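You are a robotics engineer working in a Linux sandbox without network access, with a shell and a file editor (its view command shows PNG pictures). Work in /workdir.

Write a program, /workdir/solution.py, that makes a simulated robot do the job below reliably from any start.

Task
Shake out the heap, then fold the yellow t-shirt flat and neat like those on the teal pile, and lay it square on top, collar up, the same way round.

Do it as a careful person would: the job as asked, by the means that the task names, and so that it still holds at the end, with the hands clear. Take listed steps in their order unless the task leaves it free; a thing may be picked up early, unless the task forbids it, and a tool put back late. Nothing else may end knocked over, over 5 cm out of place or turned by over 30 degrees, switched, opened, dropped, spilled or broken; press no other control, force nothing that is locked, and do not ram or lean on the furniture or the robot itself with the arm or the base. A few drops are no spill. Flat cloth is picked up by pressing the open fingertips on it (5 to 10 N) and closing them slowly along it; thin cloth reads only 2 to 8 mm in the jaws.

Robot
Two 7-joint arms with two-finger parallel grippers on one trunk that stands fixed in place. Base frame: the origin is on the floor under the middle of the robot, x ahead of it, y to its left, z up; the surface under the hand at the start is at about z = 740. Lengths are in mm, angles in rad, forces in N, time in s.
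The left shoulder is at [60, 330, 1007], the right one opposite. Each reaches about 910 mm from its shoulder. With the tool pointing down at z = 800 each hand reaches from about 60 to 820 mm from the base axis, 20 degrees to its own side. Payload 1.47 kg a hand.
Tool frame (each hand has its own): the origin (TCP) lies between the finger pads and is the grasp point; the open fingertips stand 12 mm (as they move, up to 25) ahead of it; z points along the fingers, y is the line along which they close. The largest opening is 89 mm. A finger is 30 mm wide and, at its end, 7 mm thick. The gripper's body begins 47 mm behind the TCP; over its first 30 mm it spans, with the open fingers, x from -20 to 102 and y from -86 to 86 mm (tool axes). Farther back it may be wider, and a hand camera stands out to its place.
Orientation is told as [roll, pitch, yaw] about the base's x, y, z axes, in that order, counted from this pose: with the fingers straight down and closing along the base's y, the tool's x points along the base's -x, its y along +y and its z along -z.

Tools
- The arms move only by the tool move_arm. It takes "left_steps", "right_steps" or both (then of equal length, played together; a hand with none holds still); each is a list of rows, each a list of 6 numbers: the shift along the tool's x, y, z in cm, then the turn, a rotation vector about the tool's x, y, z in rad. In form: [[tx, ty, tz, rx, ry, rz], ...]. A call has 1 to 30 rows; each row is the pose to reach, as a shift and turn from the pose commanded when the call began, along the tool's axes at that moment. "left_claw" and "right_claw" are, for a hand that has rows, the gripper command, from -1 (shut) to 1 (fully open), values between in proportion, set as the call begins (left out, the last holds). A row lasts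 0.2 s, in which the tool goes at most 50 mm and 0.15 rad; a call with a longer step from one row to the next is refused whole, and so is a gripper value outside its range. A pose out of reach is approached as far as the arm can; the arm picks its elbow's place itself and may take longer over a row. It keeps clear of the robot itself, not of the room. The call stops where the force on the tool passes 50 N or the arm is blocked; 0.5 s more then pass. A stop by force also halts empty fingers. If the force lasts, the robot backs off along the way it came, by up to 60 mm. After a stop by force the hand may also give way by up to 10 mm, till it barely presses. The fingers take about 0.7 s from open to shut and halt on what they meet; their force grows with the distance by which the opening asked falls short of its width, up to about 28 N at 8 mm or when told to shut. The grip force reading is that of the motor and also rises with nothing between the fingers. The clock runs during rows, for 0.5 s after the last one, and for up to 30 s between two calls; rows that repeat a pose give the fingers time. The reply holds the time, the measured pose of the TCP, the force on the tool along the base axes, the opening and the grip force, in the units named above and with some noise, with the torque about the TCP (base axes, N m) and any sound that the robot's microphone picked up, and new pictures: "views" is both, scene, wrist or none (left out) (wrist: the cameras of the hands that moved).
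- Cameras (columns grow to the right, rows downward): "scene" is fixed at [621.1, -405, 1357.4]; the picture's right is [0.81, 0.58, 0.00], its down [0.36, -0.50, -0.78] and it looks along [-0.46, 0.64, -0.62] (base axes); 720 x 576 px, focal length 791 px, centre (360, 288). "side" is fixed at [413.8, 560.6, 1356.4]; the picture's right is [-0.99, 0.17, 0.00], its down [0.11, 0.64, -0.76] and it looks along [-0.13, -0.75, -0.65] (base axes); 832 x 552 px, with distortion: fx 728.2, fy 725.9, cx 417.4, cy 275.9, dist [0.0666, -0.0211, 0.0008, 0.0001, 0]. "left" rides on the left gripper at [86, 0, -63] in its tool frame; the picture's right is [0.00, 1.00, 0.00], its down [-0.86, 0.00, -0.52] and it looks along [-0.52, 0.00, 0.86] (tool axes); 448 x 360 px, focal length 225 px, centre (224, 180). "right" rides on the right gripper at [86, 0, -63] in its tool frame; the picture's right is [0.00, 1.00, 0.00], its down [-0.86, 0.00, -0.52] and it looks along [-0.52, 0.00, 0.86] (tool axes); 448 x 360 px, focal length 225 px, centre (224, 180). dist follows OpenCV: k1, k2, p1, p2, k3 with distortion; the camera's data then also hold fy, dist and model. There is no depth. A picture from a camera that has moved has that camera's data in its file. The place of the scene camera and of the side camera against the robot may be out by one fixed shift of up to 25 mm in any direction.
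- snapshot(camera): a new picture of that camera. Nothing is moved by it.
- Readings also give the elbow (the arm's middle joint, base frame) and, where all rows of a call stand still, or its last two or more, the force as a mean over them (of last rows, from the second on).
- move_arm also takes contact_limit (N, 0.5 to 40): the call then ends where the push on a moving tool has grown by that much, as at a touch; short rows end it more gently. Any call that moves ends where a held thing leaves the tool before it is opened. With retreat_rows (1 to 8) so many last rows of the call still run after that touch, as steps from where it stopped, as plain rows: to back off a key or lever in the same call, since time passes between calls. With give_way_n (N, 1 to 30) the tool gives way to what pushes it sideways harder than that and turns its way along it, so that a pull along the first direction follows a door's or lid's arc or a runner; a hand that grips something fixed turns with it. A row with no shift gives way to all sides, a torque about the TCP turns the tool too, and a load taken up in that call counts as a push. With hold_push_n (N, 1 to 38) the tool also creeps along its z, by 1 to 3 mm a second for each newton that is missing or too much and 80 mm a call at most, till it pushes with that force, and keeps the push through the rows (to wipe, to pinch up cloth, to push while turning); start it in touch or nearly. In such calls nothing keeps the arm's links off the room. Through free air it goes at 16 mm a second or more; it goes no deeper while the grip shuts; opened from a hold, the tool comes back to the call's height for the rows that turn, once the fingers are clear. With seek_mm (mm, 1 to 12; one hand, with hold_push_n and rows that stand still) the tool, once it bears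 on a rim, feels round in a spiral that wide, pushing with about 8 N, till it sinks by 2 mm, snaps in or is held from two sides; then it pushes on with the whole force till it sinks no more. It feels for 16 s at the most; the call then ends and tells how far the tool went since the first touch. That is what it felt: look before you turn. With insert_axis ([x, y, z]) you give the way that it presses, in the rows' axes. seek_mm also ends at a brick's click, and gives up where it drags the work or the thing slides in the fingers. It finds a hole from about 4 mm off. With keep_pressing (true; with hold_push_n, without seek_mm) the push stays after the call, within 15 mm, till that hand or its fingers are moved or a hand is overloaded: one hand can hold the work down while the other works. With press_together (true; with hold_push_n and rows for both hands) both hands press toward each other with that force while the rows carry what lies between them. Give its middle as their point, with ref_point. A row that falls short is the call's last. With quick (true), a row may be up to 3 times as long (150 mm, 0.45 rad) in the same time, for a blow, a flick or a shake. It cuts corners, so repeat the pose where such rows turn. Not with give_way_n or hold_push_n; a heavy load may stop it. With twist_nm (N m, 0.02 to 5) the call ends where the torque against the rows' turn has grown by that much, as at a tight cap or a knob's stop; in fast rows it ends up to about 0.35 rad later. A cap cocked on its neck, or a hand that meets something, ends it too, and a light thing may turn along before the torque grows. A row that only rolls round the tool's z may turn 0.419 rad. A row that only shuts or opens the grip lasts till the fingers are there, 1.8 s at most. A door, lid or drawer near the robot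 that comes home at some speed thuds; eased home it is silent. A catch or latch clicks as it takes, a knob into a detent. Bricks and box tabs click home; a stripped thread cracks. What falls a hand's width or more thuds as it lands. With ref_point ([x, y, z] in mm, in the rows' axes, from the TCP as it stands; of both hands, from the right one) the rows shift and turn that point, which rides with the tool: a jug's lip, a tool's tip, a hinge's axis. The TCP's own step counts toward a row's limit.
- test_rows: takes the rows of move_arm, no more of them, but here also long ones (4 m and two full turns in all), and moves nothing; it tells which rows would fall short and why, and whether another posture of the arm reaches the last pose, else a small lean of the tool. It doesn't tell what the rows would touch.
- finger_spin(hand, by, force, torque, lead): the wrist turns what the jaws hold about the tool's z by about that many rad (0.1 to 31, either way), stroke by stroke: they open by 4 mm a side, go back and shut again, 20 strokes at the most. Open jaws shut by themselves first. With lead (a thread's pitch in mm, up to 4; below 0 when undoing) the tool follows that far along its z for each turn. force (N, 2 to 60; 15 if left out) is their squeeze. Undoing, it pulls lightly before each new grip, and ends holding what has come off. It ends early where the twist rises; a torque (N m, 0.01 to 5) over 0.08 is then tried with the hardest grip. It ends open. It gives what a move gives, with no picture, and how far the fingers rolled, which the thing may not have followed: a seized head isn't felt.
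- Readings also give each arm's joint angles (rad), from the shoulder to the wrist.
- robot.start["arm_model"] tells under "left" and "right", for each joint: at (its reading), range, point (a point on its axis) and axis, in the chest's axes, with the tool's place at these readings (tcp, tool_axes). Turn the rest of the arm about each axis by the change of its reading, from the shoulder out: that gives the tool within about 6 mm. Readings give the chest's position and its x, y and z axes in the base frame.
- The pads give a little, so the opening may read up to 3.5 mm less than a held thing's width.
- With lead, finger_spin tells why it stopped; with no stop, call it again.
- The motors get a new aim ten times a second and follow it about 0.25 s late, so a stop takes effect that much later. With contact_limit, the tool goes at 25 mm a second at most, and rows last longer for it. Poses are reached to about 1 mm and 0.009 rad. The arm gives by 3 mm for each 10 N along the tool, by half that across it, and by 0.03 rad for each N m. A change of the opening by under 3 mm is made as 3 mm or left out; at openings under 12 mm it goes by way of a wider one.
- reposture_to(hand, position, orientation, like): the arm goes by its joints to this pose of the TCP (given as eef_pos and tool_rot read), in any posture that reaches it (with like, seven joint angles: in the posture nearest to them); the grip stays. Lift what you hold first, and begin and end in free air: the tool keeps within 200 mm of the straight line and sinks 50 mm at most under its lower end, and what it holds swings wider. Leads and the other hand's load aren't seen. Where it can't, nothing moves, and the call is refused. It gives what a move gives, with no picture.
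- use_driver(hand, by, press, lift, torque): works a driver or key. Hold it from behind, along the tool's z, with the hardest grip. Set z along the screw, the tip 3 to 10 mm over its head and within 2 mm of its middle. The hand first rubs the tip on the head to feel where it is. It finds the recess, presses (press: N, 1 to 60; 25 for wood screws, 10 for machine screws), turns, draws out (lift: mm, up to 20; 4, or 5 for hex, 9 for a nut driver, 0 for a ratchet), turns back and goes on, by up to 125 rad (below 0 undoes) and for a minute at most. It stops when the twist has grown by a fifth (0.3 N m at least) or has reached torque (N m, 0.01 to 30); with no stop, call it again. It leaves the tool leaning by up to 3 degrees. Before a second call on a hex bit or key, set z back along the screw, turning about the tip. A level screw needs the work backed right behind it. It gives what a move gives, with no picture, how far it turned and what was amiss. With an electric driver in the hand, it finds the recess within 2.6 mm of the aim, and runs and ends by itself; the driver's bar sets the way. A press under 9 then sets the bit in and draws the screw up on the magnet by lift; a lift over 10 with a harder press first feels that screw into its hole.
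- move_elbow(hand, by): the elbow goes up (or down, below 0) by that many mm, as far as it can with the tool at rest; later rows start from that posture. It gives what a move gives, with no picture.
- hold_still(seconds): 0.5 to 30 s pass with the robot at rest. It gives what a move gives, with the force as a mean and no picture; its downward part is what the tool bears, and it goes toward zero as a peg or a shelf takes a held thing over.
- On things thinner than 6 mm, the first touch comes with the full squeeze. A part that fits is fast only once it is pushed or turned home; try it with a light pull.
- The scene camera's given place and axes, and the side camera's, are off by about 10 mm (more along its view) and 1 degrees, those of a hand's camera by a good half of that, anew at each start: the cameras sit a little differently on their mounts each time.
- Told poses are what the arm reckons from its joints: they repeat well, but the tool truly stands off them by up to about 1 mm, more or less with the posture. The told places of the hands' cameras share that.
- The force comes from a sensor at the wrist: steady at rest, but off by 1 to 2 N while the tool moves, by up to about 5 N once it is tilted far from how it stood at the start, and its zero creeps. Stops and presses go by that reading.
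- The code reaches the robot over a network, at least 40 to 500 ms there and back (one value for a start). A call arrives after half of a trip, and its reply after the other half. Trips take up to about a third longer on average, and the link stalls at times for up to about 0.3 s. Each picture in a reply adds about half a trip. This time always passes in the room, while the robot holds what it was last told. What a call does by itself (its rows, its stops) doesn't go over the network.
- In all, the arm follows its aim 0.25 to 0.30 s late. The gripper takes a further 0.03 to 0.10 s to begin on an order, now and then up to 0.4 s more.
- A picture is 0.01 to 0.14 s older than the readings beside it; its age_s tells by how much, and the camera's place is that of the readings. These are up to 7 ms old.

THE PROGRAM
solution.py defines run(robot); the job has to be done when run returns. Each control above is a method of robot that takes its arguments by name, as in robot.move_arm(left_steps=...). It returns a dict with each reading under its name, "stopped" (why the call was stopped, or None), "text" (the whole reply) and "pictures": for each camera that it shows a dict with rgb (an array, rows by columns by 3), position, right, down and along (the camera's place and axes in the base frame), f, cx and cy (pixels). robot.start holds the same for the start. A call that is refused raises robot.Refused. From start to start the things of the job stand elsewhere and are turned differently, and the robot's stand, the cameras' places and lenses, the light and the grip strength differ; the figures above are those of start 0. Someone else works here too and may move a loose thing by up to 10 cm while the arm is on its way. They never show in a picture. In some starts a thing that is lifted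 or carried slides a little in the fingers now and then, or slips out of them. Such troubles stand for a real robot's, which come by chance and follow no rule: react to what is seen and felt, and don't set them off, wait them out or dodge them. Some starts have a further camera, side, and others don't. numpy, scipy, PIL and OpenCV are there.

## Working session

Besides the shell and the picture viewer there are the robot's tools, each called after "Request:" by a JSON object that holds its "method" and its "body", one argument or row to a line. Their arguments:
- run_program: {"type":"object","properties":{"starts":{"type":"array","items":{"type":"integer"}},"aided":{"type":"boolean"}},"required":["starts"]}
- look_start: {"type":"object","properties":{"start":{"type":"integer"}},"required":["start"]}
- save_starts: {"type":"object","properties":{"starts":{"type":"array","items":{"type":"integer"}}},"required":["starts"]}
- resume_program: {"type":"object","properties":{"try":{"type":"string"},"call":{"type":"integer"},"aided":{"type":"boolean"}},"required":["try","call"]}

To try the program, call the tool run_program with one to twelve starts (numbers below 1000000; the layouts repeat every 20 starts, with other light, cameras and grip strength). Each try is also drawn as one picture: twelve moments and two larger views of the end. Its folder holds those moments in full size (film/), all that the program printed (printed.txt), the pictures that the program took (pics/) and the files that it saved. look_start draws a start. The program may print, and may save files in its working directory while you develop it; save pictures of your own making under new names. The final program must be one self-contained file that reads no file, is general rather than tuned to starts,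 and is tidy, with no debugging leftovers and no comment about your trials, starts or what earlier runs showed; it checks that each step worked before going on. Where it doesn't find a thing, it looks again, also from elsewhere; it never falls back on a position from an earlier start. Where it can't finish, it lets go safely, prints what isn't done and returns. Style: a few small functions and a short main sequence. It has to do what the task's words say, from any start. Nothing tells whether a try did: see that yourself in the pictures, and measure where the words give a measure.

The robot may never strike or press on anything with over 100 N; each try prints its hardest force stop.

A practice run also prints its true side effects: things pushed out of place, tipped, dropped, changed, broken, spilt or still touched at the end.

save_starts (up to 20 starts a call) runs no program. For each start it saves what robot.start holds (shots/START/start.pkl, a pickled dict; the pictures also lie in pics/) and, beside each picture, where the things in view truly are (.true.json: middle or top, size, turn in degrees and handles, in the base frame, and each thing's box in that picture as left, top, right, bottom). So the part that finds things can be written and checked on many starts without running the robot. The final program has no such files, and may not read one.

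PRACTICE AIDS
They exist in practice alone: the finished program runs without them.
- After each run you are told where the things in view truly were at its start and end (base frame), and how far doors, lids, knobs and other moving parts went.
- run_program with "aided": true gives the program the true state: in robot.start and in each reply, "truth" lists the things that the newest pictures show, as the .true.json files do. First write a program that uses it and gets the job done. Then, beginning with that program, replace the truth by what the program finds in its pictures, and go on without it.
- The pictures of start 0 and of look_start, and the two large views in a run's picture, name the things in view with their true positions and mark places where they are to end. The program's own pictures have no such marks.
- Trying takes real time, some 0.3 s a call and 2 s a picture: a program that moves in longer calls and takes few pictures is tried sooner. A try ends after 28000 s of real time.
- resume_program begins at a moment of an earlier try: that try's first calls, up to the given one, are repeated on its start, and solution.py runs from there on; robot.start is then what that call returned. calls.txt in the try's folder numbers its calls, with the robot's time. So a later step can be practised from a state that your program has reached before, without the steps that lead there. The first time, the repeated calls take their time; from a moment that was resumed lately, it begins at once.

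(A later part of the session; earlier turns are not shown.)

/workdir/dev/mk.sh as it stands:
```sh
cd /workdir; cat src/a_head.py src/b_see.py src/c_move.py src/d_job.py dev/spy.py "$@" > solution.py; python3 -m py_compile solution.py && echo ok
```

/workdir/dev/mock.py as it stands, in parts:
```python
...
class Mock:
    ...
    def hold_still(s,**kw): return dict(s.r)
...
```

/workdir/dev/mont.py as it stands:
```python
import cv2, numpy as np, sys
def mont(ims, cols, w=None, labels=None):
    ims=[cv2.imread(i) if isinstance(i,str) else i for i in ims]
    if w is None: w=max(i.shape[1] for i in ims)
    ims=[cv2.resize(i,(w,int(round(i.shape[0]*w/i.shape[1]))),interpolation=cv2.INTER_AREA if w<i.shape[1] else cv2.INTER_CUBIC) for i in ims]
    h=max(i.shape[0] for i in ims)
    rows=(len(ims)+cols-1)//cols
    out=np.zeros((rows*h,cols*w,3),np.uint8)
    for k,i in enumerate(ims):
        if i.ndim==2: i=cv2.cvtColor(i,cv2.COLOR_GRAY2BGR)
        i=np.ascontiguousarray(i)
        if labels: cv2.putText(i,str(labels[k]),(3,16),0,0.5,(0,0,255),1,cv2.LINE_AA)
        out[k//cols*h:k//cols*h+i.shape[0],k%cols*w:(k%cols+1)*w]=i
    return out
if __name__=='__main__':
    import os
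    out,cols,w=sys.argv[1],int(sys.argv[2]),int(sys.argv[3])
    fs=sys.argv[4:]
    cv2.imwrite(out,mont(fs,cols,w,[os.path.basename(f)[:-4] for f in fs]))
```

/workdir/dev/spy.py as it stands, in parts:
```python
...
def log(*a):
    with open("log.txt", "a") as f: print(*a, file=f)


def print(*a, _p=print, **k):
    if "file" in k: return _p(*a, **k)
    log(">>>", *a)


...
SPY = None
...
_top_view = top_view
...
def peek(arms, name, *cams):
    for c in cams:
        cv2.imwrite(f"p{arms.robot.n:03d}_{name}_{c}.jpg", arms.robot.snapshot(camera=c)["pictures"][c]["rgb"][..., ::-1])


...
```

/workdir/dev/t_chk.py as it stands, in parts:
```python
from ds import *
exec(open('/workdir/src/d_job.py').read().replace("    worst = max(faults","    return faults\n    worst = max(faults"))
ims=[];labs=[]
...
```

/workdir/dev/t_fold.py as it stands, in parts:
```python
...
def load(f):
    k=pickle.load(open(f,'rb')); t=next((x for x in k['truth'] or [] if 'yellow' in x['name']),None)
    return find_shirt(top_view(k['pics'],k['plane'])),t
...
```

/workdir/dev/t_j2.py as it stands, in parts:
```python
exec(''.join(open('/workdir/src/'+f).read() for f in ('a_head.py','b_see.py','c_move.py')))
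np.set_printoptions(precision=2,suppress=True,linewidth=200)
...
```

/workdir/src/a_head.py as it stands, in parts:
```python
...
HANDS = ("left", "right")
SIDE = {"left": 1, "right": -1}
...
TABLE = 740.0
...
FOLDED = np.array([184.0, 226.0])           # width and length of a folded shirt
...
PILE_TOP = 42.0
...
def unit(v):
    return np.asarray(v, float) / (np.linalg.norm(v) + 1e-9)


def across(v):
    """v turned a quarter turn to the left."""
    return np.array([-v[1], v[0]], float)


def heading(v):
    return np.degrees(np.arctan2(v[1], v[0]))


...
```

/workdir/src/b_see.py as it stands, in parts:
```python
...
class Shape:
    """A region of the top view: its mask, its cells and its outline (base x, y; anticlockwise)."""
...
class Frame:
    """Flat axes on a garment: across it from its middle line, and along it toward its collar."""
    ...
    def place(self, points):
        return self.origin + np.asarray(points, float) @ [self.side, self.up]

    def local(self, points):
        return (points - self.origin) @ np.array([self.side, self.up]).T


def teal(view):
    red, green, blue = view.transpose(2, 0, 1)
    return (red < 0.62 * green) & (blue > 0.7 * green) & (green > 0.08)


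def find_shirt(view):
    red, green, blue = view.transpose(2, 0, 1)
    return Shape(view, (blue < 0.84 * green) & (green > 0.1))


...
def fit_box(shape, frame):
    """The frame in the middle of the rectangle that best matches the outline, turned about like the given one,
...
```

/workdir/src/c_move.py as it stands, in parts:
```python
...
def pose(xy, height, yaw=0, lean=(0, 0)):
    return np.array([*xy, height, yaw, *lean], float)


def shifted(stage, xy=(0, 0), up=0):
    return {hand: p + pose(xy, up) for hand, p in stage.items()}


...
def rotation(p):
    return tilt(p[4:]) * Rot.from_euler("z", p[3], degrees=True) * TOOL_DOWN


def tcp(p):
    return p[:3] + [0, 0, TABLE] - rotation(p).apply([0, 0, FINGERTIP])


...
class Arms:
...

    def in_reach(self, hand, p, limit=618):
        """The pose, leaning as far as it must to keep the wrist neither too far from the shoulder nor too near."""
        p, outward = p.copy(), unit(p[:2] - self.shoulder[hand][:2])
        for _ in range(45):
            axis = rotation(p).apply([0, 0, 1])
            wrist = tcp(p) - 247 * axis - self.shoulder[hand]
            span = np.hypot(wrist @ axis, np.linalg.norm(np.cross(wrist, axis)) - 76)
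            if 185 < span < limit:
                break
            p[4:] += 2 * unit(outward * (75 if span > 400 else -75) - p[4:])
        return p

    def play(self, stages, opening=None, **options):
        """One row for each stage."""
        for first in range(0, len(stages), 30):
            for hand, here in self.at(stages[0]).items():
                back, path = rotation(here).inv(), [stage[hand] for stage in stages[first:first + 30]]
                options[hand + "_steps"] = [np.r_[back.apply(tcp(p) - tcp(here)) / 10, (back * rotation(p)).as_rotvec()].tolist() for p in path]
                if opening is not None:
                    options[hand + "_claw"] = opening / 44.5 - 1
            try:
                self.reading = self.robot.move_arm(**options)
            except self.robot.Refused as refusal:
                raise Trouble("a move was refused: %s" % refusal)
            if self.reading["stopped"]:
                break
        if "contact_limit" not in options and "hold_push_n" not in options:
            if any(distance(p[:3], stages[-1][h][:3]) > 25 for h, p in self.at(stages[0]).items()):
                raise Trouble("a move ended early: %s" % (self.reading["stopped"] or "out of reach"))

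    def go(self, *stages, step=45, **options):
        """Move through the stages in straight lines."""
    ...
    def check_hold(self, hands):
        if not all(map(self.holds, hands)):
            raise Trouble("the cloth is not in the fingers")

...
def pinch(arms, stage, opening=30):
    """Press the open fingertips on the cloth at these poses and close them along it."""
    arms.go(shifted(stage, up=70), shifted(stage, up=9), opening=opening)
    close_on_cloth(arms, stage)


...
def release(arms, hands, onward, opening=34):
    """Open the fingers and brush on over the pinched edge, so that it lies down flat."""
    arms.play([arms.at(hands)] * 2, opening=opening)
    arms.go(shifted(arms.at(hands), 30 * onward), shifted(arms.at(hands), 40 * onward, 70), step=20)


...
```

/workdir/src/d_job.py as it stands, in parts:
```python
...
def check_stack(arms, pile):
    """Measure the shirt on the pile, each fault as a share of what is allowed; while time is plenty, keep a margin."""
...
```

```bash
cd /workdir; mkdir -p dev/old/v18; cp src/*.py dev/old/v18/; python3 - <<'EOF'
def sub(f,a,b):
    s=open(f).read(); assert s.count(a)==1,(f,a,s.count(a)); open(f,'w').write(s.replace(a,b))
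A,B,C,D=['src/'+n for n in ('a_head.py','b_see.py','c_move.py','d_job.py')]
s=open(C).read()
i=s.index("    def in_reach("); j=s.index("    def play(")
s=s[:i]+'''    def span(self, hand, p):
        """From the shoulder to the wrist at this pose."""
        axis = rotation(p).apply([0, 0, 1])
        wrist = tcp(p) - 247 * axis - self.shoulder[hand]
        return np.hypot(wrist @ axis, np.linalg.norm(np.cross(wrist, axis)) - 76)

    def in_reach(self, hand, p, limit=618):
        """The pose, leaning as far as it must to keep the wrist neither too far from the shoulder nor too near."""
        def excess(leaning):
            span = self.span(hand, leaning)
            return max(185 - span, span - limit, 0)
        utmost = unit(p[:2] - self.shoulder[hand][:2]) * (75 if self.span(hand, p) > 400 else -75)
        return min(np.linspace(p, np.r_[p[:4], utmost], 38), key=excess) if excess(p) else p

'''+s[j:]
open(C,'w').write(s)
EOF
cat > /tmp/t.py <<'EOF'
import pickle
exec(''.join(open('/workdir/src/'+f).read() for f in ('a_head.py','b_see.py','c_move.py')))
a=Arms.__new__(Arms); a.shoulder={'left':np.array([60,330,1007.]),'right':np.array([60,-330,1007.])}
for xy in ((335,481),(335,495),(335,510),(331,522)):
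    p=a.in_reach('right',pose(xy,55,-95,(5,45))); print(p.round(),a.span('right',p).round())
p=a.in_reach('right',pose((451,445),280,-95,(5,45))); print(p.round(),a.span('right',p).round())
EOF
python3 /tmp/t.py
for s in 92 82 99 90; do grep "keep\|stack" runs/018_start$s/log.txt | grep -v open | cut -c1-100 | head -9 | tail -7; done; sed -n 160,166p runs/018_start92/calls.txt
```

```text
[335. 481.  55. -95.   5.  45.] 618.0
[335. 495.  55. -95.  10.  52.] 617.0
[335. 510.  55. -95.  15.  59.] 627.0
[331. 522.  55. -95.  15.  59.] 636.0
[451. 445. 280. -95.  14.  52.] 617.0
#168 stack/pinch t=435.0 wall=3233 l:[446  94 773] w4.7 F[-2  0  8] r:[450 -50 771] w5.9 F[ 0 -2  8]
#169 stack t=438.1 wall=3318 l:[ 333   89 1041] w3.7 F[0 0 0] r:[ 341  -59 1034] w5.9 F[0 0 0]
#170 stack t=443.7 wall=3432 l:[ 469  586 1041] w3.1 F[-1  0  0] r:[ 465  438 1029] w5.6 F[0 1 0]
#171 stack t=446.1 wall=3498 l:[409 586 917] w3.1 F[ 1 -1  1] r:[405 438 907] w5.6 F[1 1 0]
#172 stack t=448.4 wall=3551 l:[337 593 821] w3.1 F[ 2 -1  3] r:[338 442 814] w5.6 F[3 0 4]
#173 stack/release t=451.6 wall=3583 l:[335 592 819] w43.1 F[-1  0  1] r:[338 443 815] w43.1 F[0 0 0
#174 stack/release t=453.6 wall=3600 l:[295 593 889] w43.1 F[0 0 0] r:[296 441 879] w43.1 F[0 0 0]
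#112 stack/pinch t=271.5 wall=2065 l:[444 108 773] w6.8 F[-1  0  7] r:[447 -42 772] w5.4 F[-1 -2  7]
#113 stack t=275.2 wall=2134 l:[ 334  107 1039] w6.5 F[0 0 0] r:[ 336  -44 1032] w5.4 F[ 0  0 -2]
#114 stack t=279.9 wall=2202 l:[ 441  603 1040] w6.5 F[0 0 0] r:[ 407  453 1028] w5.1 F[ 0  0 -2]
#115 stack t=283.0 wall=2245 l:[382 616 915] w6.5 F[0 0 0] r:[350 466 904] w5.1 F[ 0  0 -1]
#116 stack t=285.1 wall=2279 l:[313 636 820] w6.5 F[2 0 2] r:[280 486 816] w5.4 F[ 2 -1  3]
#117 stack/release t=288.2 wall=2320 l:[312 637 820] w43.5 F[0 0 0] r:[278 487 817] w44.5 F[ 0  0 -1
#118 stack/release t=291.2 wall=2348 l:[274 645 880] w43.5 F[0 0 0] r:[238 495 883] w44.5 F[ 0  0 -1
#112 stack/pinch t=267.7 wall=2220 l:[451 100 774] w6.4 F[-1 -1  7] r:[453 -45 772] w6.8 F[-2 -1  8]
#113 stack t=270.5 wall=2314 l:[ 341  101 1040] w4.8 F[ 0 -1  0] r:[ 342  -50 1033] w6.4 F[ 0  1 -1]
#114 stack t=275.0 wall=2450 l:[ 452  561 1042] w4.4 F[ 0 -1  0] r:[ 498  419 1028] w6.0 F[-1  1 -1]
#115 stack t=277.8 wall=2547 l:[396 538 916] w4.4 F[ 0 -1  0] r:[443 397 903] w6.0 F[-1  1 -1]
#116 stack t=280.1 wall=2620 l:[329 513 822] w4.4 F[2 0 4] r:[386 373 816] w5.6 F[1 2 3]
#117 stack/release t=282.0 wall=2652 l:[329 513 822] w43.2 F[0 0 0] r:[386 372 812] w43.6 F[-1  1  0
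#118 stack/release t=284.0 wall=2671 l:[292 498 891] w43.6 F[0 0 0] r:[348 357 882] w43.6 F[-1  1  0
#182 stack/pinch t=455.9 wall=3177 l:[441 102 774] w7.1 F[-1  0  7] r:[446 -48 771] w4.8 F[-3 -1  9]
#183 stack t=458.9 wall=3208 l:[ 328   99 1040] w6.5 F[ 0 -1 -1] r:[ 335  -57 1032] w4.8 F[-1  1  0]
#184 stack t=463.3 wall=3245 l:[ 487  537 1039] w6.5 F[0 0 0] r:[ 450  388 1033] w4.8 F[-1  1  0]
#185 stack t=465.3 wall=3272 l:[429 553 914] w6.5 F[0 0 0] r:[391 406 908] w4.4 F[-1  1  0]
#186 stack t=467.4 wall=3296 l:[362 578 821] w6.8 F[ 0 -1  0] r:[322 426 817] w4.8 F[1 0 4]
#187 stack/release t=469.8 wall=3326 l:[362 578 821] w43.5 F[-1  0  0] r:[322 427 818] w43.5 F[-2  0
#188 stack/release t=471.7 wall=3341 l:[324 589 891] w43.5 F[0 1 0] r:[282 438 884] w43.9 F[-1  0  1
160 417.5 s snapshot
161 421.1 s move_arm
162 422.4 s reposture_to
163 422.6 s snapshot
164 423.7 s move_arm
165 423.9 s snapshot
166 431.4 s move_arm
```

```bash
cd /workdir; cat > dev/e10.py <<'EOF'

import glob as _glob
def _state(src):
    n = int(src.split(':')[1]); d = "/workdir/runs/" + src.split(':')[0]
    last = lambda kind: _pickle.load(open([f for f in sorted(_glob.glob(f"{d}/k*_{kind}.pkl")) if int(_os.path.basename(f)[1:4]) <= n][-1], "rb"))
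    k = last("half"); pack = find_shirt(_top_view(k["pics"], 12)); box, size, _ = fit_box(pack, Frame(0, 0, np.pi))
    length = box.local(pack.outline)[:, 1].max() + size[1] / 2
    k = last("pile"); view = _top_view(k["pics"], PILE_TOP - 8); b = fit_box(Shape(view, teal(view)), Frame(0, 0, 0))[0]
    _pickle.dump(k, open("k000_pile.pkl", "wb"))
    return Frame(*box.place((0, (length - size[1]) / 2)), box.angle), np.array([size[0], length]), Frame(*b.place((0, 4)), b.angle)

def obs(arms, name, cams=("scene", "left")):
    if not V.get("obs"): return
    peek(arms, name, *cams)
    t = [t for t in SPY.truth or [] if "yellow" in t["name"]]
    at = arms.at(); mid = (at["left"][:3] + at["right"][:3]) / 2; side = unit(at["left"][:2] - at["right"][:2])
    F = Frame(*mid[:2], np.radians(heading(-across(side))))
    loc = lambda P: np.c_[F.local(np.array(P)[:, :2]), np.array(P)[:, 2] - TABLE - mid[2]].round().astype(int).tolist()
    if t: log("   OBS", name, "own", loc(t[0]["own_corners"]), "neck", loc([t[0]["neck"]]), "quad", loc(t[0]["corners"]))

def stack(arms, pack, size, pile):
    width, length = size
    hang = length - 12
    aim = Frame(*pile.place((2, 0)), pile.angle + np.radians(2))

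    def abreast(middle, height, line, wider=0):
        return {h: pose(middle + SIDE[h] * line * (width / 2 - V.get("inset", 18) + wider), height, heading(line) + SIDE[h] * 180, 45 * line * (h == "right")) for h in HANDS}

    def over_pile(along, height):
        return abreast(aim.place((0, along)), PILE_TOP + height, aim.side, V.get("wider", 0))
    edge = pack.place((0, V.get("depth", 12) - length / 2))
    pinch(arms, abreast(edge, 12, -pack.side), opening=V.get("open", 44))
    obs(arms, "pinched")
    arms.go(*[abreast(edge + along * pack.up, height, -pack.side, V.get("wider", 0)) for along, height in V.get("lift", ((30, 60), (110, hang - 28), (110, hang + 70)))], step=30)
    obs(arms, "lifted")
    if V.get("wait"):
        arms.reading = arms.robot.hold_still(seconds=V["wait"]); obs(arms, "waited")
    top = over_pile(48, hang + 25)
    outward = top["right"][:2] - arms.shoulder["right"][:2]
    top = shifted(top, -unit(outward) * max(0, np.linalg.norm(outward) - 890))
    top["left"] = arms.in_reach("left", top["left"], 435)
    arms.go(shifted(top, -40 * aim.up), top, step=30)
    obs(arms, "carried", ("left", "right"))
    arms.check_hold(HANDS)
    swing = V.get("swing", ((-90, 0), (-180, 0), (-90, 0), (0, 0), (-20, -65), (-60, -125)))
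    arms.play([shifted(arms.at(), along * aim.up, up) for along, up in swing], quick=True)
    obs(arms, "swung", ("left", "right"))
    arms.go(over_pile(61 - FOLDED[1] / 2, 40), over_pile(24 - FOLDED[1] / 2, 13), step=20)
    obs(arms, "laid", ("left", "right"))
    arms.check_hold(HANDS)
    release(arms, HANDS, -aim.up, opening=44)

def dev_run(robot):
    global V
    lines = open("/workdir/queue.txt").read().strip().split("\n"); open("/workdir/queue.txt", "w").write("\n".join(lines[1:]))
    src, opts = lines[0].split(" ", 1); V = eval("dict(%s)" % opts); log("VARIANT", lines[0])
    arms = Arms(robot)
    pack, size, pile = _state(src)
    stack(arms, pack, size, pile)
    try: check_stack(arms, pile)
    except Trouble as t: print("check:", t)
EOF
sh dev/mk.sh dev/e10.py; echo "018_start92:165 obs=1,wait=3" > queue.txt
```

```text
ok
```

Request:
{"method": "resume_program", "body": {
  "try": "018_start92",
  "call": 165,
  "aided": true
}}

```text
start 92: the program ran to its end; ended at 469 s after 26 calls; force stops 0; side effects: none; picture: runs/019_start92/film.png
truly, at the start (base frame, mm): yellow t-shirt middle [417.0, 41.0, 772.0], its own corners (two of the hem, then the upper outer ends) [[496.0, 46.0, 741.0], [424.0, 37.0, 741.0], [368.0, 139.0, 741.0], [472.0, -36.0, 741.0]], the middle of its top edge [333.0, 63.0, 745.0], 20% lying open; folded teal t-shirt middle [422.0, 523.0, 771.0], turned -91.0 degrees; folded teal t-shirt middle [432.0, 524.0, 750.0], turned -94.0 degrees
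truly, at the end (base frame, mm): yellow t-shirt middle [426.0, 534.0, 792.0], its own corners (two of the hem, then the upper outer ends) [[501.0, 635.0, 742.0], [499.0, 472.0, 787.0], [472.0, 572.0, 793.0], [531.0, 558.0, 783.0]], the middle of its top edge [541.0, 511.0, 780.0], 31% lying open; folded teal t-shirt middle [422.0, 522.0, 771.0], turned -91.0 degrees; folded teal t-shirt middle [432.0, 524.0, 750.0], turned -94.0 degrees
```

```bash
cd /workdir; d=$(ls -d runs/019*); grep "OBS\|>>>" $d/log.txt; ls $d; cd dev; python3 t_chk.py 019; python3 - <<'EOF'
import glob,cv2,os
from mont import mont
fs=sorted(glob.glob('/workdir/runs/019*/p*.jpg'))
cv2.imwrite('/workdir/view/b.jpg',mont([cv2.resize(cv2.imread(f),(720,576)) for f in fs],4,480,[os.path.basename(f) for f in fs]))
EOF
```

```text
   OBS pinched own [[7, -178, -7], [-20, -169, 0], [61, -110, 1], [-7, -94, 13]] neck [[-5, -189, -9]] quad [[79, -182, -1], [-91, -182, -2], [-80, 1, 3], [77, 1, -9]]
   OBS lifted own [[107, -12, -190], [-35, -15, -178], [56, 1, -133], [5, -25, -154]] neck [[-11, 13, -214]] quad [[111, -31, -182], [-81, -59, -158], [-66, 20, -53], [95, 23, -192]]
   OBS waited own [[107, -12, -190], [-35, -15, -178], [56, 2, -133], [5, -24, -154]] neck [[-11, 14, -214]] quad [[111, -30, -182], [-80, -59, -159], [-66, 20, -53], [95, 23, -192]]
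   OBS carried own [[123, -20, -188], [-38, -8, -180], [55, 5, -134], [13, -25, -170]] neck [[-10, 21, -214]] quad [[114, -38, -182], [-85, -50, -161], [-68, 27, -52], [108, 27, -198]]
   OBS swung own [[114, 96, -148], [-49, 113, -103], [47, 92, -98], [29, 131, -131]] neck [[-16, 137, -147]] quad [[80, -9, -20], [-76, -12, -28], [-90, 137, -135], [123, 116, -148]]
   OBS laid own [[111, 162, -55], [-57, 159, -10], [43, 134, -2], [29, 193, -14]] neck [[-18, 202, -16]] quad [[-81, -3, -13], [-108, 182, -9], [126, 174, -33], [79, -7, -12]]
>>> check: the folded shirt differs in size
calls.txt
film
film.png
full.txt
k000_pile.pkl
k026_end.pkl
log.txt
p003_pinched_scene.jpg
p004_pinched_left.jpg
p006_lifted_scene.jpg
p007_lifted_left.jpg
p009_waited_scene.jpg
p010_waited_left.jpg
p012_carried_left.jpg
p013_carried_right.jpg
p015_swung_left.jpg
p016_swung_right.jpg
p018_laid_left.jpg
p019_laid_right.jpg
pics
printed.txt
solution.py
92 026 lo [ -99. -111.] hi [125. 125.] box [195. 223.] | edge 1.32* teal 0.00 size 1.81* out 1.59* ang 0.74 col 0.05 smooth 0.26 | true [[-77, -105], [-100, 99], [133, 81], [81, -98]] neck [-11. 116.] top 34
```

View /workdir/view/b.jpg

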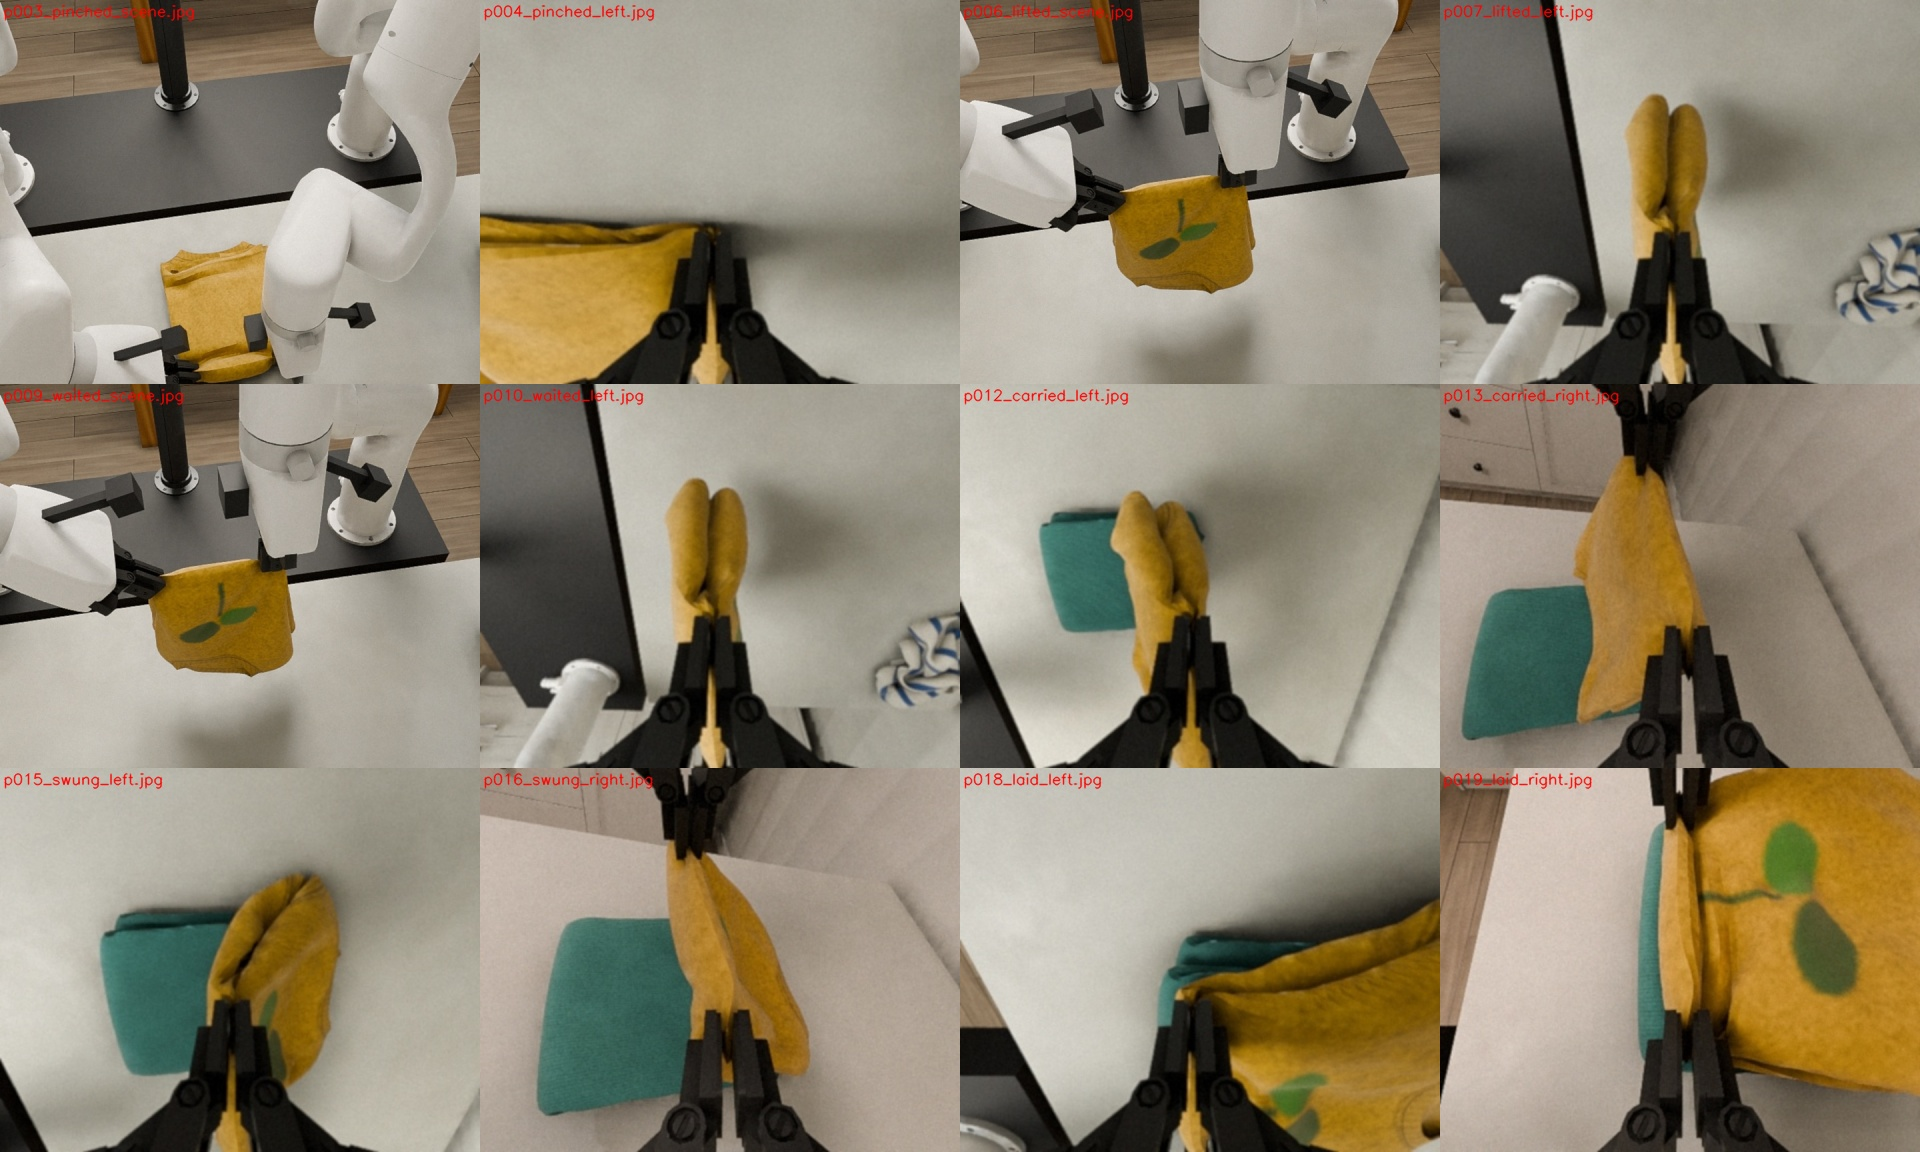

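```bash
cd /workdir; wc -l src/*; cat src/a_head.py src/b_see.py
```

```text
   72 src/a_head.py
  233 src/b_see.py
  178 src/c_move.py
  239 src/d_job.py
  722 total
"""Shake out a t-shirt, fold it like those on the teal pile and lay it on top of them."""
import contextlib
import itertools

import cv2
import numpy as np
from scipy.ndimage import binary_erosion, gaussian_filter1d, map_coordinates, maximum_filter1d
from scipy.optimize import least_squares
from scipy.spatial.transform import Rotation as Rot

HANDS = ("left", "right")
SIDE = {"left": 1, "right": -1}
OTHER = {"left": "right", "right": "left"}

# Lengths are in mm, heights count from the table's top.
TABLE = 740.0
TABLE_EDGE = 182.0
WORK = np.array([450.0, 25.0])              # middle of the free table that both hands reach
AHEAD, LEFT = np.array([1.0, 0.0]), np.array([0.0, 1.0])

# Halves of the flat shirt's outline: across from its middle line, and up from its hem.
HEMLINE = np.array([[0, 0], [154, 0], [154, 200]])
NECKLINE = np.array([[0, 414], [15, 415.5], [30, 420], [46, 429], [64, 419], [146, 386]])
FLAT_AREA = 140000.0
FOLDED = np.array([184.0, 226.0])           # width and length of a folded shirt
PACK = FOLDED - 8                           # the same on the table: it loosens a little as it is carried
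PILE_TOP = 42.0

MAP_ORIGIN = np.array([150.0, -450.0])      # top-down map of the table: rows along x, columns along y
MAP_SHAPE = (500, 830)
CELL = 1.5
STEP = 2.0                                  # between the points of an outline

FINGERTIP = 25.0                            # how far the shut fingertips stand ahead of the TCP
FINGER_MARKS = np.array([[14.9, -48.2, 10.3], [-12.7, -44.4, 9.9], [14.9, 48.2, 10.3], [-12.7, 44.4, 9.9]])
FINGER_ROW = 208                            # the open fingers hide the sides of a hand picture below this row
UPRIGHT_JOINTS = [0.0, -0.2, 0.0, 2.1, 0.5, 1.3, -1.8]
TOOL_DOWN = Rot.from_matrix(np.diag([-1.0, 1.0, -1.0]))
TIME_LIMIT = 1600.0                         # after this the job is not begun anew


class Trouble(Exception):
    """A step did not work out."""


def unit(v):
    return np.asarray(v, float) / (np.linalg.norm(v) + 1e-9)


def across(v):
    """v turned a quarter turn to the left."""
    return np.array([-v[1], v[0]], float)


def heading(v):
    return np.degrees(np.arctan2(v[1], v[0]))


def distance(a, b):
    return np.linalg.norm(np.subtract(a, b), axis=-1)


def mirrored(half):
    return np.vstack([half[:0:-1] * [-1, 1], half])


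def evenly(line):
    """Points along a line, one step apart."""
    run = np.r_[0, np.cumsum(distance(line[1:], line[:-1]))]
    return np.stack([np.interp(np.arange(0, run[-1], STEP), run, c) for c in line.T], 1)


# ---------------------------------------------------------------- seeing

def project(pic, points):
    d = np.asarray(points, float) - pic["position"]
    depth = np.maximum(d @ pic["along"], 1e-3)
    return np.stack([pic["cx"] + pic["f"] * (d @ pic["right"]) / depth,
                     pic["cy"] + pic["f"] * (d @ pic["down"]) / depth], -1)


def corrected(pic, error):
    """The picture with its camera shifted and turned by the error of its mount."""
    axes = np.array([pic["right"], pic["down"], pic["along"]])
    right, down, along = Rot.from_rotvec(error[3:]).as_matrix().T @ axes
    return dict(pic, position=pic["position"] + error[:3] @ axes, right=right, down=down, along=along)


def finger_marks(rgb):
    """Pixels of the two front corners of each open fingertip."""
    zoom, marks = 4, []
    value = cv2.GaussianBlur(rgb.max(2).astype(np.float32), (0, 0), 0.6)
    value = cv2.resize(value, None, fx=zoom, fy=zoom, interpolation=cv2.INTER_CUBIC)
    rows, cols = value.shape
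    for mirror in (1, -1):
        half = value[rows // 2:, ::mirror][:, :cols // 2]
        dark, light = np.percentile(half, (5, 65))
        mask = (half < 0.6 * dark + 0.4 * light).astype(np.uint8)
        v, u = np.nonzero(largest(cv2.morphologyEx(mask, cv2.MORPH_OPEN, np.ones((25, 25), np.uint8))))
        for a, b in ((u[v < v.min() + 6 * zoom].mean(), v.min()), (u.max(), v[u > u.max() - zoom].mean())):
            marks.append([a + 0.5 if mirror > 0 else cols - a - 0.5, b + 0.5 + rows // 2])
    return np.array(marks) / zoom


def mount_error(pic, tool_pos, tool_rot):
    """How far a hand camera sits off its told place, judged from where it sees its own fingers."""
    seen, marks = finger_marks(pic["rgb"]), tool_pos + tool_rot.apply(FINGER_MARKS)
    noise, spread = np.array([[0.5, 0.4], [0.4, 1.2]] * 2), np.array([5, 5, 8, 0.008, 0.008, 0.008])

    def misfit(error):
        return np.r_[((project(corrected(pic, error), marks) - seen) / noise).ravel(), error / spread]
    return least_squares(misfit, np.zeros(6), x_scale=spread, loss="soft_l1").x


def largest(mask):
    count, labels, stats, _ = cv2.connectedComponentsWithStats(mask.astype(np.uint8))
    return labels == 1 + np.argmax(stats[1:, cv2.CC_STAT_AREA]) if count > 1 else np.zeros(mask.shape, bool)


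def rectified(pic, height):
    """Map of the plane at this height from one hand picture, with the table's colour scaled to 1, and its weights."""
    cells = np.indices(MAP_SHAPE).transpose(1, 2, 0) * CELL + MAP_ORIGIN
    points = np.dstack([cells, np.full(MAP_SHAPE, TABLE + height)])
    u, v = project(pic, points).astype(np.float32).transpose(2, 0, 1)
    rows, cols = pic["rgb"].shape[:2]
    image = cv2.remap(pic["rgb"].astype(np.float32), u, v, cv2.INTER_CUBIC).clip(1, 255)
    inside = (u > 1) & (u < cols - 2) & (v > 1) & (v < rows - 2) & (cells[..., 0] > TABLE_EDGE)
    valid = inside & ~((v > FINGER_ROW) & (np.abs(u - pic["cx"]) > 65))
    grey = image[valid & (image.min(2) > 0.7 * image.max(2)) & (image.min(2) > 45)]
    if not len(grey):
        raise Trouble("the table is not in view")
    return image / np.median(grey, 0), valid * (300 / distance(points, pic["position"])) ** 24


def top_view(pics, height):
    """One map from the pictures of one hand or both; two are slid along x until they agree where they overlap."""
    images, weights = map(np.array, zip(*[rectified(pic, height) for pic in pics]))
    tints = (images[..., 2] / images[..., 1]).clip(0.7, 1)
    slide = min(range(-6, 7), key=lambda k: np.abs(np.roll(tints[0], k, 0) - np.roll(tints[-1], -k, 0))[weights.all(0)].sum())
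    for layers in (images, weights):
        layers[0] = np.roll(layers[0], slide, 0)
        layers[-1] = np.roll(layers[-1], -slide, 0)
    return ((images * weights[..., None]).sum(0) + 1e-30) / (weights.sum(0)[..., None] + 1e-30)


def sample(layer, points):
    """The values of a layer of the top view at these places."""
    return map_coordinates(layer, np.moveaxis((points - MAP_ORIGIN) / CELL, -1, 0), order=1, mode="nearest")


class Shape:
    """A region of the top view: its mask, its cells and its outline (base x, y; anticlockwise)."""

    def __init__(self, view, mask):
        mask = largest(cv2.morphologyEx(mask.astype(np.uint8), cv2.MORPH_OPEN, np.ones((3, 3), np.uint8)))
        if mask.sum() * CELL ** 2 < 5000:
            raise Trouble("not in view")
        ring = cv2.findContours(mask.astype(np.uint8), cv2.RETR_EXTERNAL, cv2.CHAIN_APPROX_NONE)[0][0]
        self.view = view
        self.mask = cv2.fillPoly(np.zeros(MAP_SHAPE, np.uint8), [ring], 1) > 0
        self.cells = np.argwhere(self.mask) * CELL + MAP_ORIGIN
        self.area, self.middle = len(self.cells) * CELL ** 2, self.cells.mean(0)
        ring = gaussian_filter1d(ring[:, 0, ::-1] * CELL + MAP_ORIGIN, 1.5, axis=0, mode="wrap")
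        self.outline = evenly(ring[::1 if cv2.contourArea(ring.astype(np.float32), True) > 0 else -1])

    def inward(self, point, radius=40):
        return unit(self.cells[distance(self.cells, point) < radius].mean(0) - point)

    def extreme(self, direction):
        return self.outline[np.argmax(self.outline @ unit(direction))]

    def corners(self, arm=15):
        """Indices of the outline's outward corners."""
        ahead, behind = (np.roll(self.outline, k, 0) - self.outline for k in (-arm, arm))
        turn = np.angle((ahead @ [1, 1j]) / -(behind @ [1, 1j]), deg=True)
        return np.nonzero((turn > 35) & (turn == maximum_filter1d(turn, arm, mode="wrap")))[0]

    def stitching(self):
        """For each outline point: does a thin dark line run beside the edge there, as along a hem?"""
        tangent = gaussian_filter1d(self.outline, 5, axis=0, order=1, mode="wrap")
        normal = tangent[:, ::-1] * [-1, 1] / (np.linalg.norm(tangent, axis=1, keepdims=True) + 1e-9)
        points = self.outline[:, None] + normal[:, None] * np.arange(6, 26)[:, None]
        light = gaussian_filter1d(np.log(sample(self.view[..., :2].sum(2), points)), 4, axis=0, mode="wrap")
        dip = np.minimum(light[:, :-8], light[:, 8:]) - light[:, 4:-4]
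        return dip.max(1) > 0.02


class Frame:
    """Flat axes on a garment: across it from its middle line, and along it toward its collar."""

    def __init__(self, x, y, angle):
        self.origin, self.angle = np.array([x, y]), angle
        self.up = np.array([np.cos(angle), np.sin(angle)])
        self.side = across(self.up)

    def place(self, points):
        return self.origin + np.asarray(points, float) @ [self.side, self.up]

    def local(self, points):
        return (points - self.origin) @ np.array([self.side, self.up]).T


def teal(view):
    red, green, blue = view.transpose(2, 0, 1)
    return (red < 0.62 * green) & (blue > 0.7 * green) & (green > 0.08)


def find_shirt(view):
    red, green, blue = view.transpose(2, 0, 1)
    return Shape(view, (blue < 0.84 * green) & (green > 0.1))


def redness(shirt):
    """1 on the plain cloth, less on its green print."""
    ratio = shirt.view[..., 0] / shirt.view[..., 1]
    return ratio / np.median(ratio[shirt.mask])


def face_up(shirt):
    return np.sum(redness(shirt)[shirt.mask] < 0.75) * CELL ** 2 > 400


def find_hem(shirt):
    """The two corners with the longest straight stitched edge between them; the shirt lies to its left."""
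    stitched, corners, count = shirt.stitching(), shirt.corners(), len(shirt.outline)
    best, best_score = None, 130
    for i, j in itertools.permutations(corners, 2):
        path = np.arange(i, i + (j - i) % count + 1) % count
        a, b = shirt.outline[i], shirt.outline[j]
        straight = np.abs((shirt.outline[path] - a) @ across(unit(b - a))).max() < 35
        score = distance(a, b) - STEP * np.sum(~stitched[path])
        if straight and 230 < distance(a, b) < 345 and score > best_score:
            best, best_score = (a, b), score
    return best if shirt.area > 0.5 * FLAT_AREA else None


def find_collar(shirt):
    """A spot on each shoulder and the neck between them, if they lie open along the outline."""
    def directions(line):
        return gaussian_filter1d(np.diff(line, axis=0), 2, axis=0, mode="wrap") @ [1, 1j]

    count, errors = len(shirt.outline), []
    runs = directions(shirt.outline)[(np.arange(count)[:, None] + np.arange(-66, 66)) % (count - 1)]
    for stretch in (0.91, 1.09):
        pattern = directions(evenly(mirrored(NECKLINE) * [stretch, -1]))
        turns = runs / pattern[len(pattern) // 2 - 66:][:132]
        errors.append(np.angle(turns / turns.mean(1, keepdims=True), deg=True).std(1))
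    errors = np.min(errors, 0)
    a, neck, b = shirt.outline[(np.argmin(errors) + np.array([-70, 0, 70])) % count]
    if errors.min() > 11.2 or distance(a, b) < 220 or shirt.area < 0.35 * FLAT_AREA:
        return None
    return a + 11 * shirt.inward(a), neck, b + 11 * shirt.inward(b)


def guess_shoulders(shirt, a, b):
    """A spot on each shoulder, judged from the corners of the hem."""
    frame = Frame(*(a + b) / 2, np.radians(heading(across(b - a))))
    a, b = (shirt.outline[np.argmin(distance(shirt.outline, p))] for p in frame.place([(-135, 395), (135, 395)]))
    return (a + 12 * shirt.inward(a), b + 12 * shirt.inward(b)) if distance(a, b) > 225 else None


def guess_hem(shirt, trail):
    """The corners that trailed last as the shirt was laid down by its shoulders."""
    a, b = shirt.extreme(trail - across(trail)), shirt.extreme(trail + across(trail))
    return (a, b) if 230 < distance(a, b) < 345 and shirt.area > 0.8 * FLAT_AREA else None


def flat_frame(shirt, hem, neck):
    """The shirt's frame, if it lies smooth with both sleeves out."""
    up = unit(neck - np.mean(hem, 0))
    frame = Frame(*(neck - NECKLINE[0, 1] * up), np.radians(heading(up)))
    points = frame.local(shirt.outline)
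    pattern = np.vstack([evenly(mirrored(half)) for half in (HEMLINE, NECKLINE)])
    gap = distance(pattern[:, None], points).min(1).max()
    sleeves = min(points[:, 0].max(), -points[:, 0].min())
    return frame if gap < 28 and sleeves > 183 and distance(*hem) > 295 else None


def fit_box(shape, frame):
    """The frame in the middle of the rectangle that best matches the outline, turned about like the given one,
    the rectangle's size, and how far the shape sticks out at its sides."""
    def misfit(guess):
        return (np.abs(Frame(*guess[:3]).local(shape.outline)) - guess[3:] / 2).max(1)
    first = [*shape.middle, frame.angle, *np.sqrt(12) * frame.local(shape.cells).std(0)]
    fit = least_squares(misfit, first, x_scale=[1, 1, 0.01, 1, 1], loss="cauchy", f_scale=5)
    box = Frame(*fit.x[:3])
    return box, fit.x[3:], np.abs(box.local(shape.outline)[:, 0]).max() - fit.x[3] / 2


def collar_offset(pack, frame):
    """How far the round seam of a folded shirt's collar lies off the middle line; far off if it does not show."""
    light = np.log(pack.view[..., 0])
    lines = (cv2.GaussianBlur(light, (0, 0), 2) - light).clip(-0.08, 0.08) * binary_erosion(pack.mask, iterations=3)
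    centres, angles = np.mgrid[-50:51, 80:150].reshape(2, -1).T, np.radians(np.arange(-60, 61, 3))
    scores = sample(lines, frame.place(centres[:, None] + 62 * np.stack([np.sin(angles), -np.cos(angles)], 1))).mean(1)
    return abs(centres[np.argmax(scores), 0]) if scores.max() > 0.018 else FOLDED[0]


def ridge_shade(pack, frame):
    """How much darker than their surroundings the darkest parts of a folded shirt's front are."""
    plain = binary_erosion(pack.mask & (redness(pack) > 0.9), iterations=4) * 1.0
    fine, broad = (cv2.GaussianBlur(pack.view[..., 0] * plain, (0, 0), s) / (cv2.GaussianBlur(plain, (0, 0), s) + 1e-9) for s in (2, 20))
    front = frame.place(np.mgrid[-70:70, -95:40].reshape(2, -1).T)
    front = front[sample(plain, front) > 0.99]
    return 1 - np.percentile(sample(fine, front) / sample(broad, front), 1) if len(front) else 1
```

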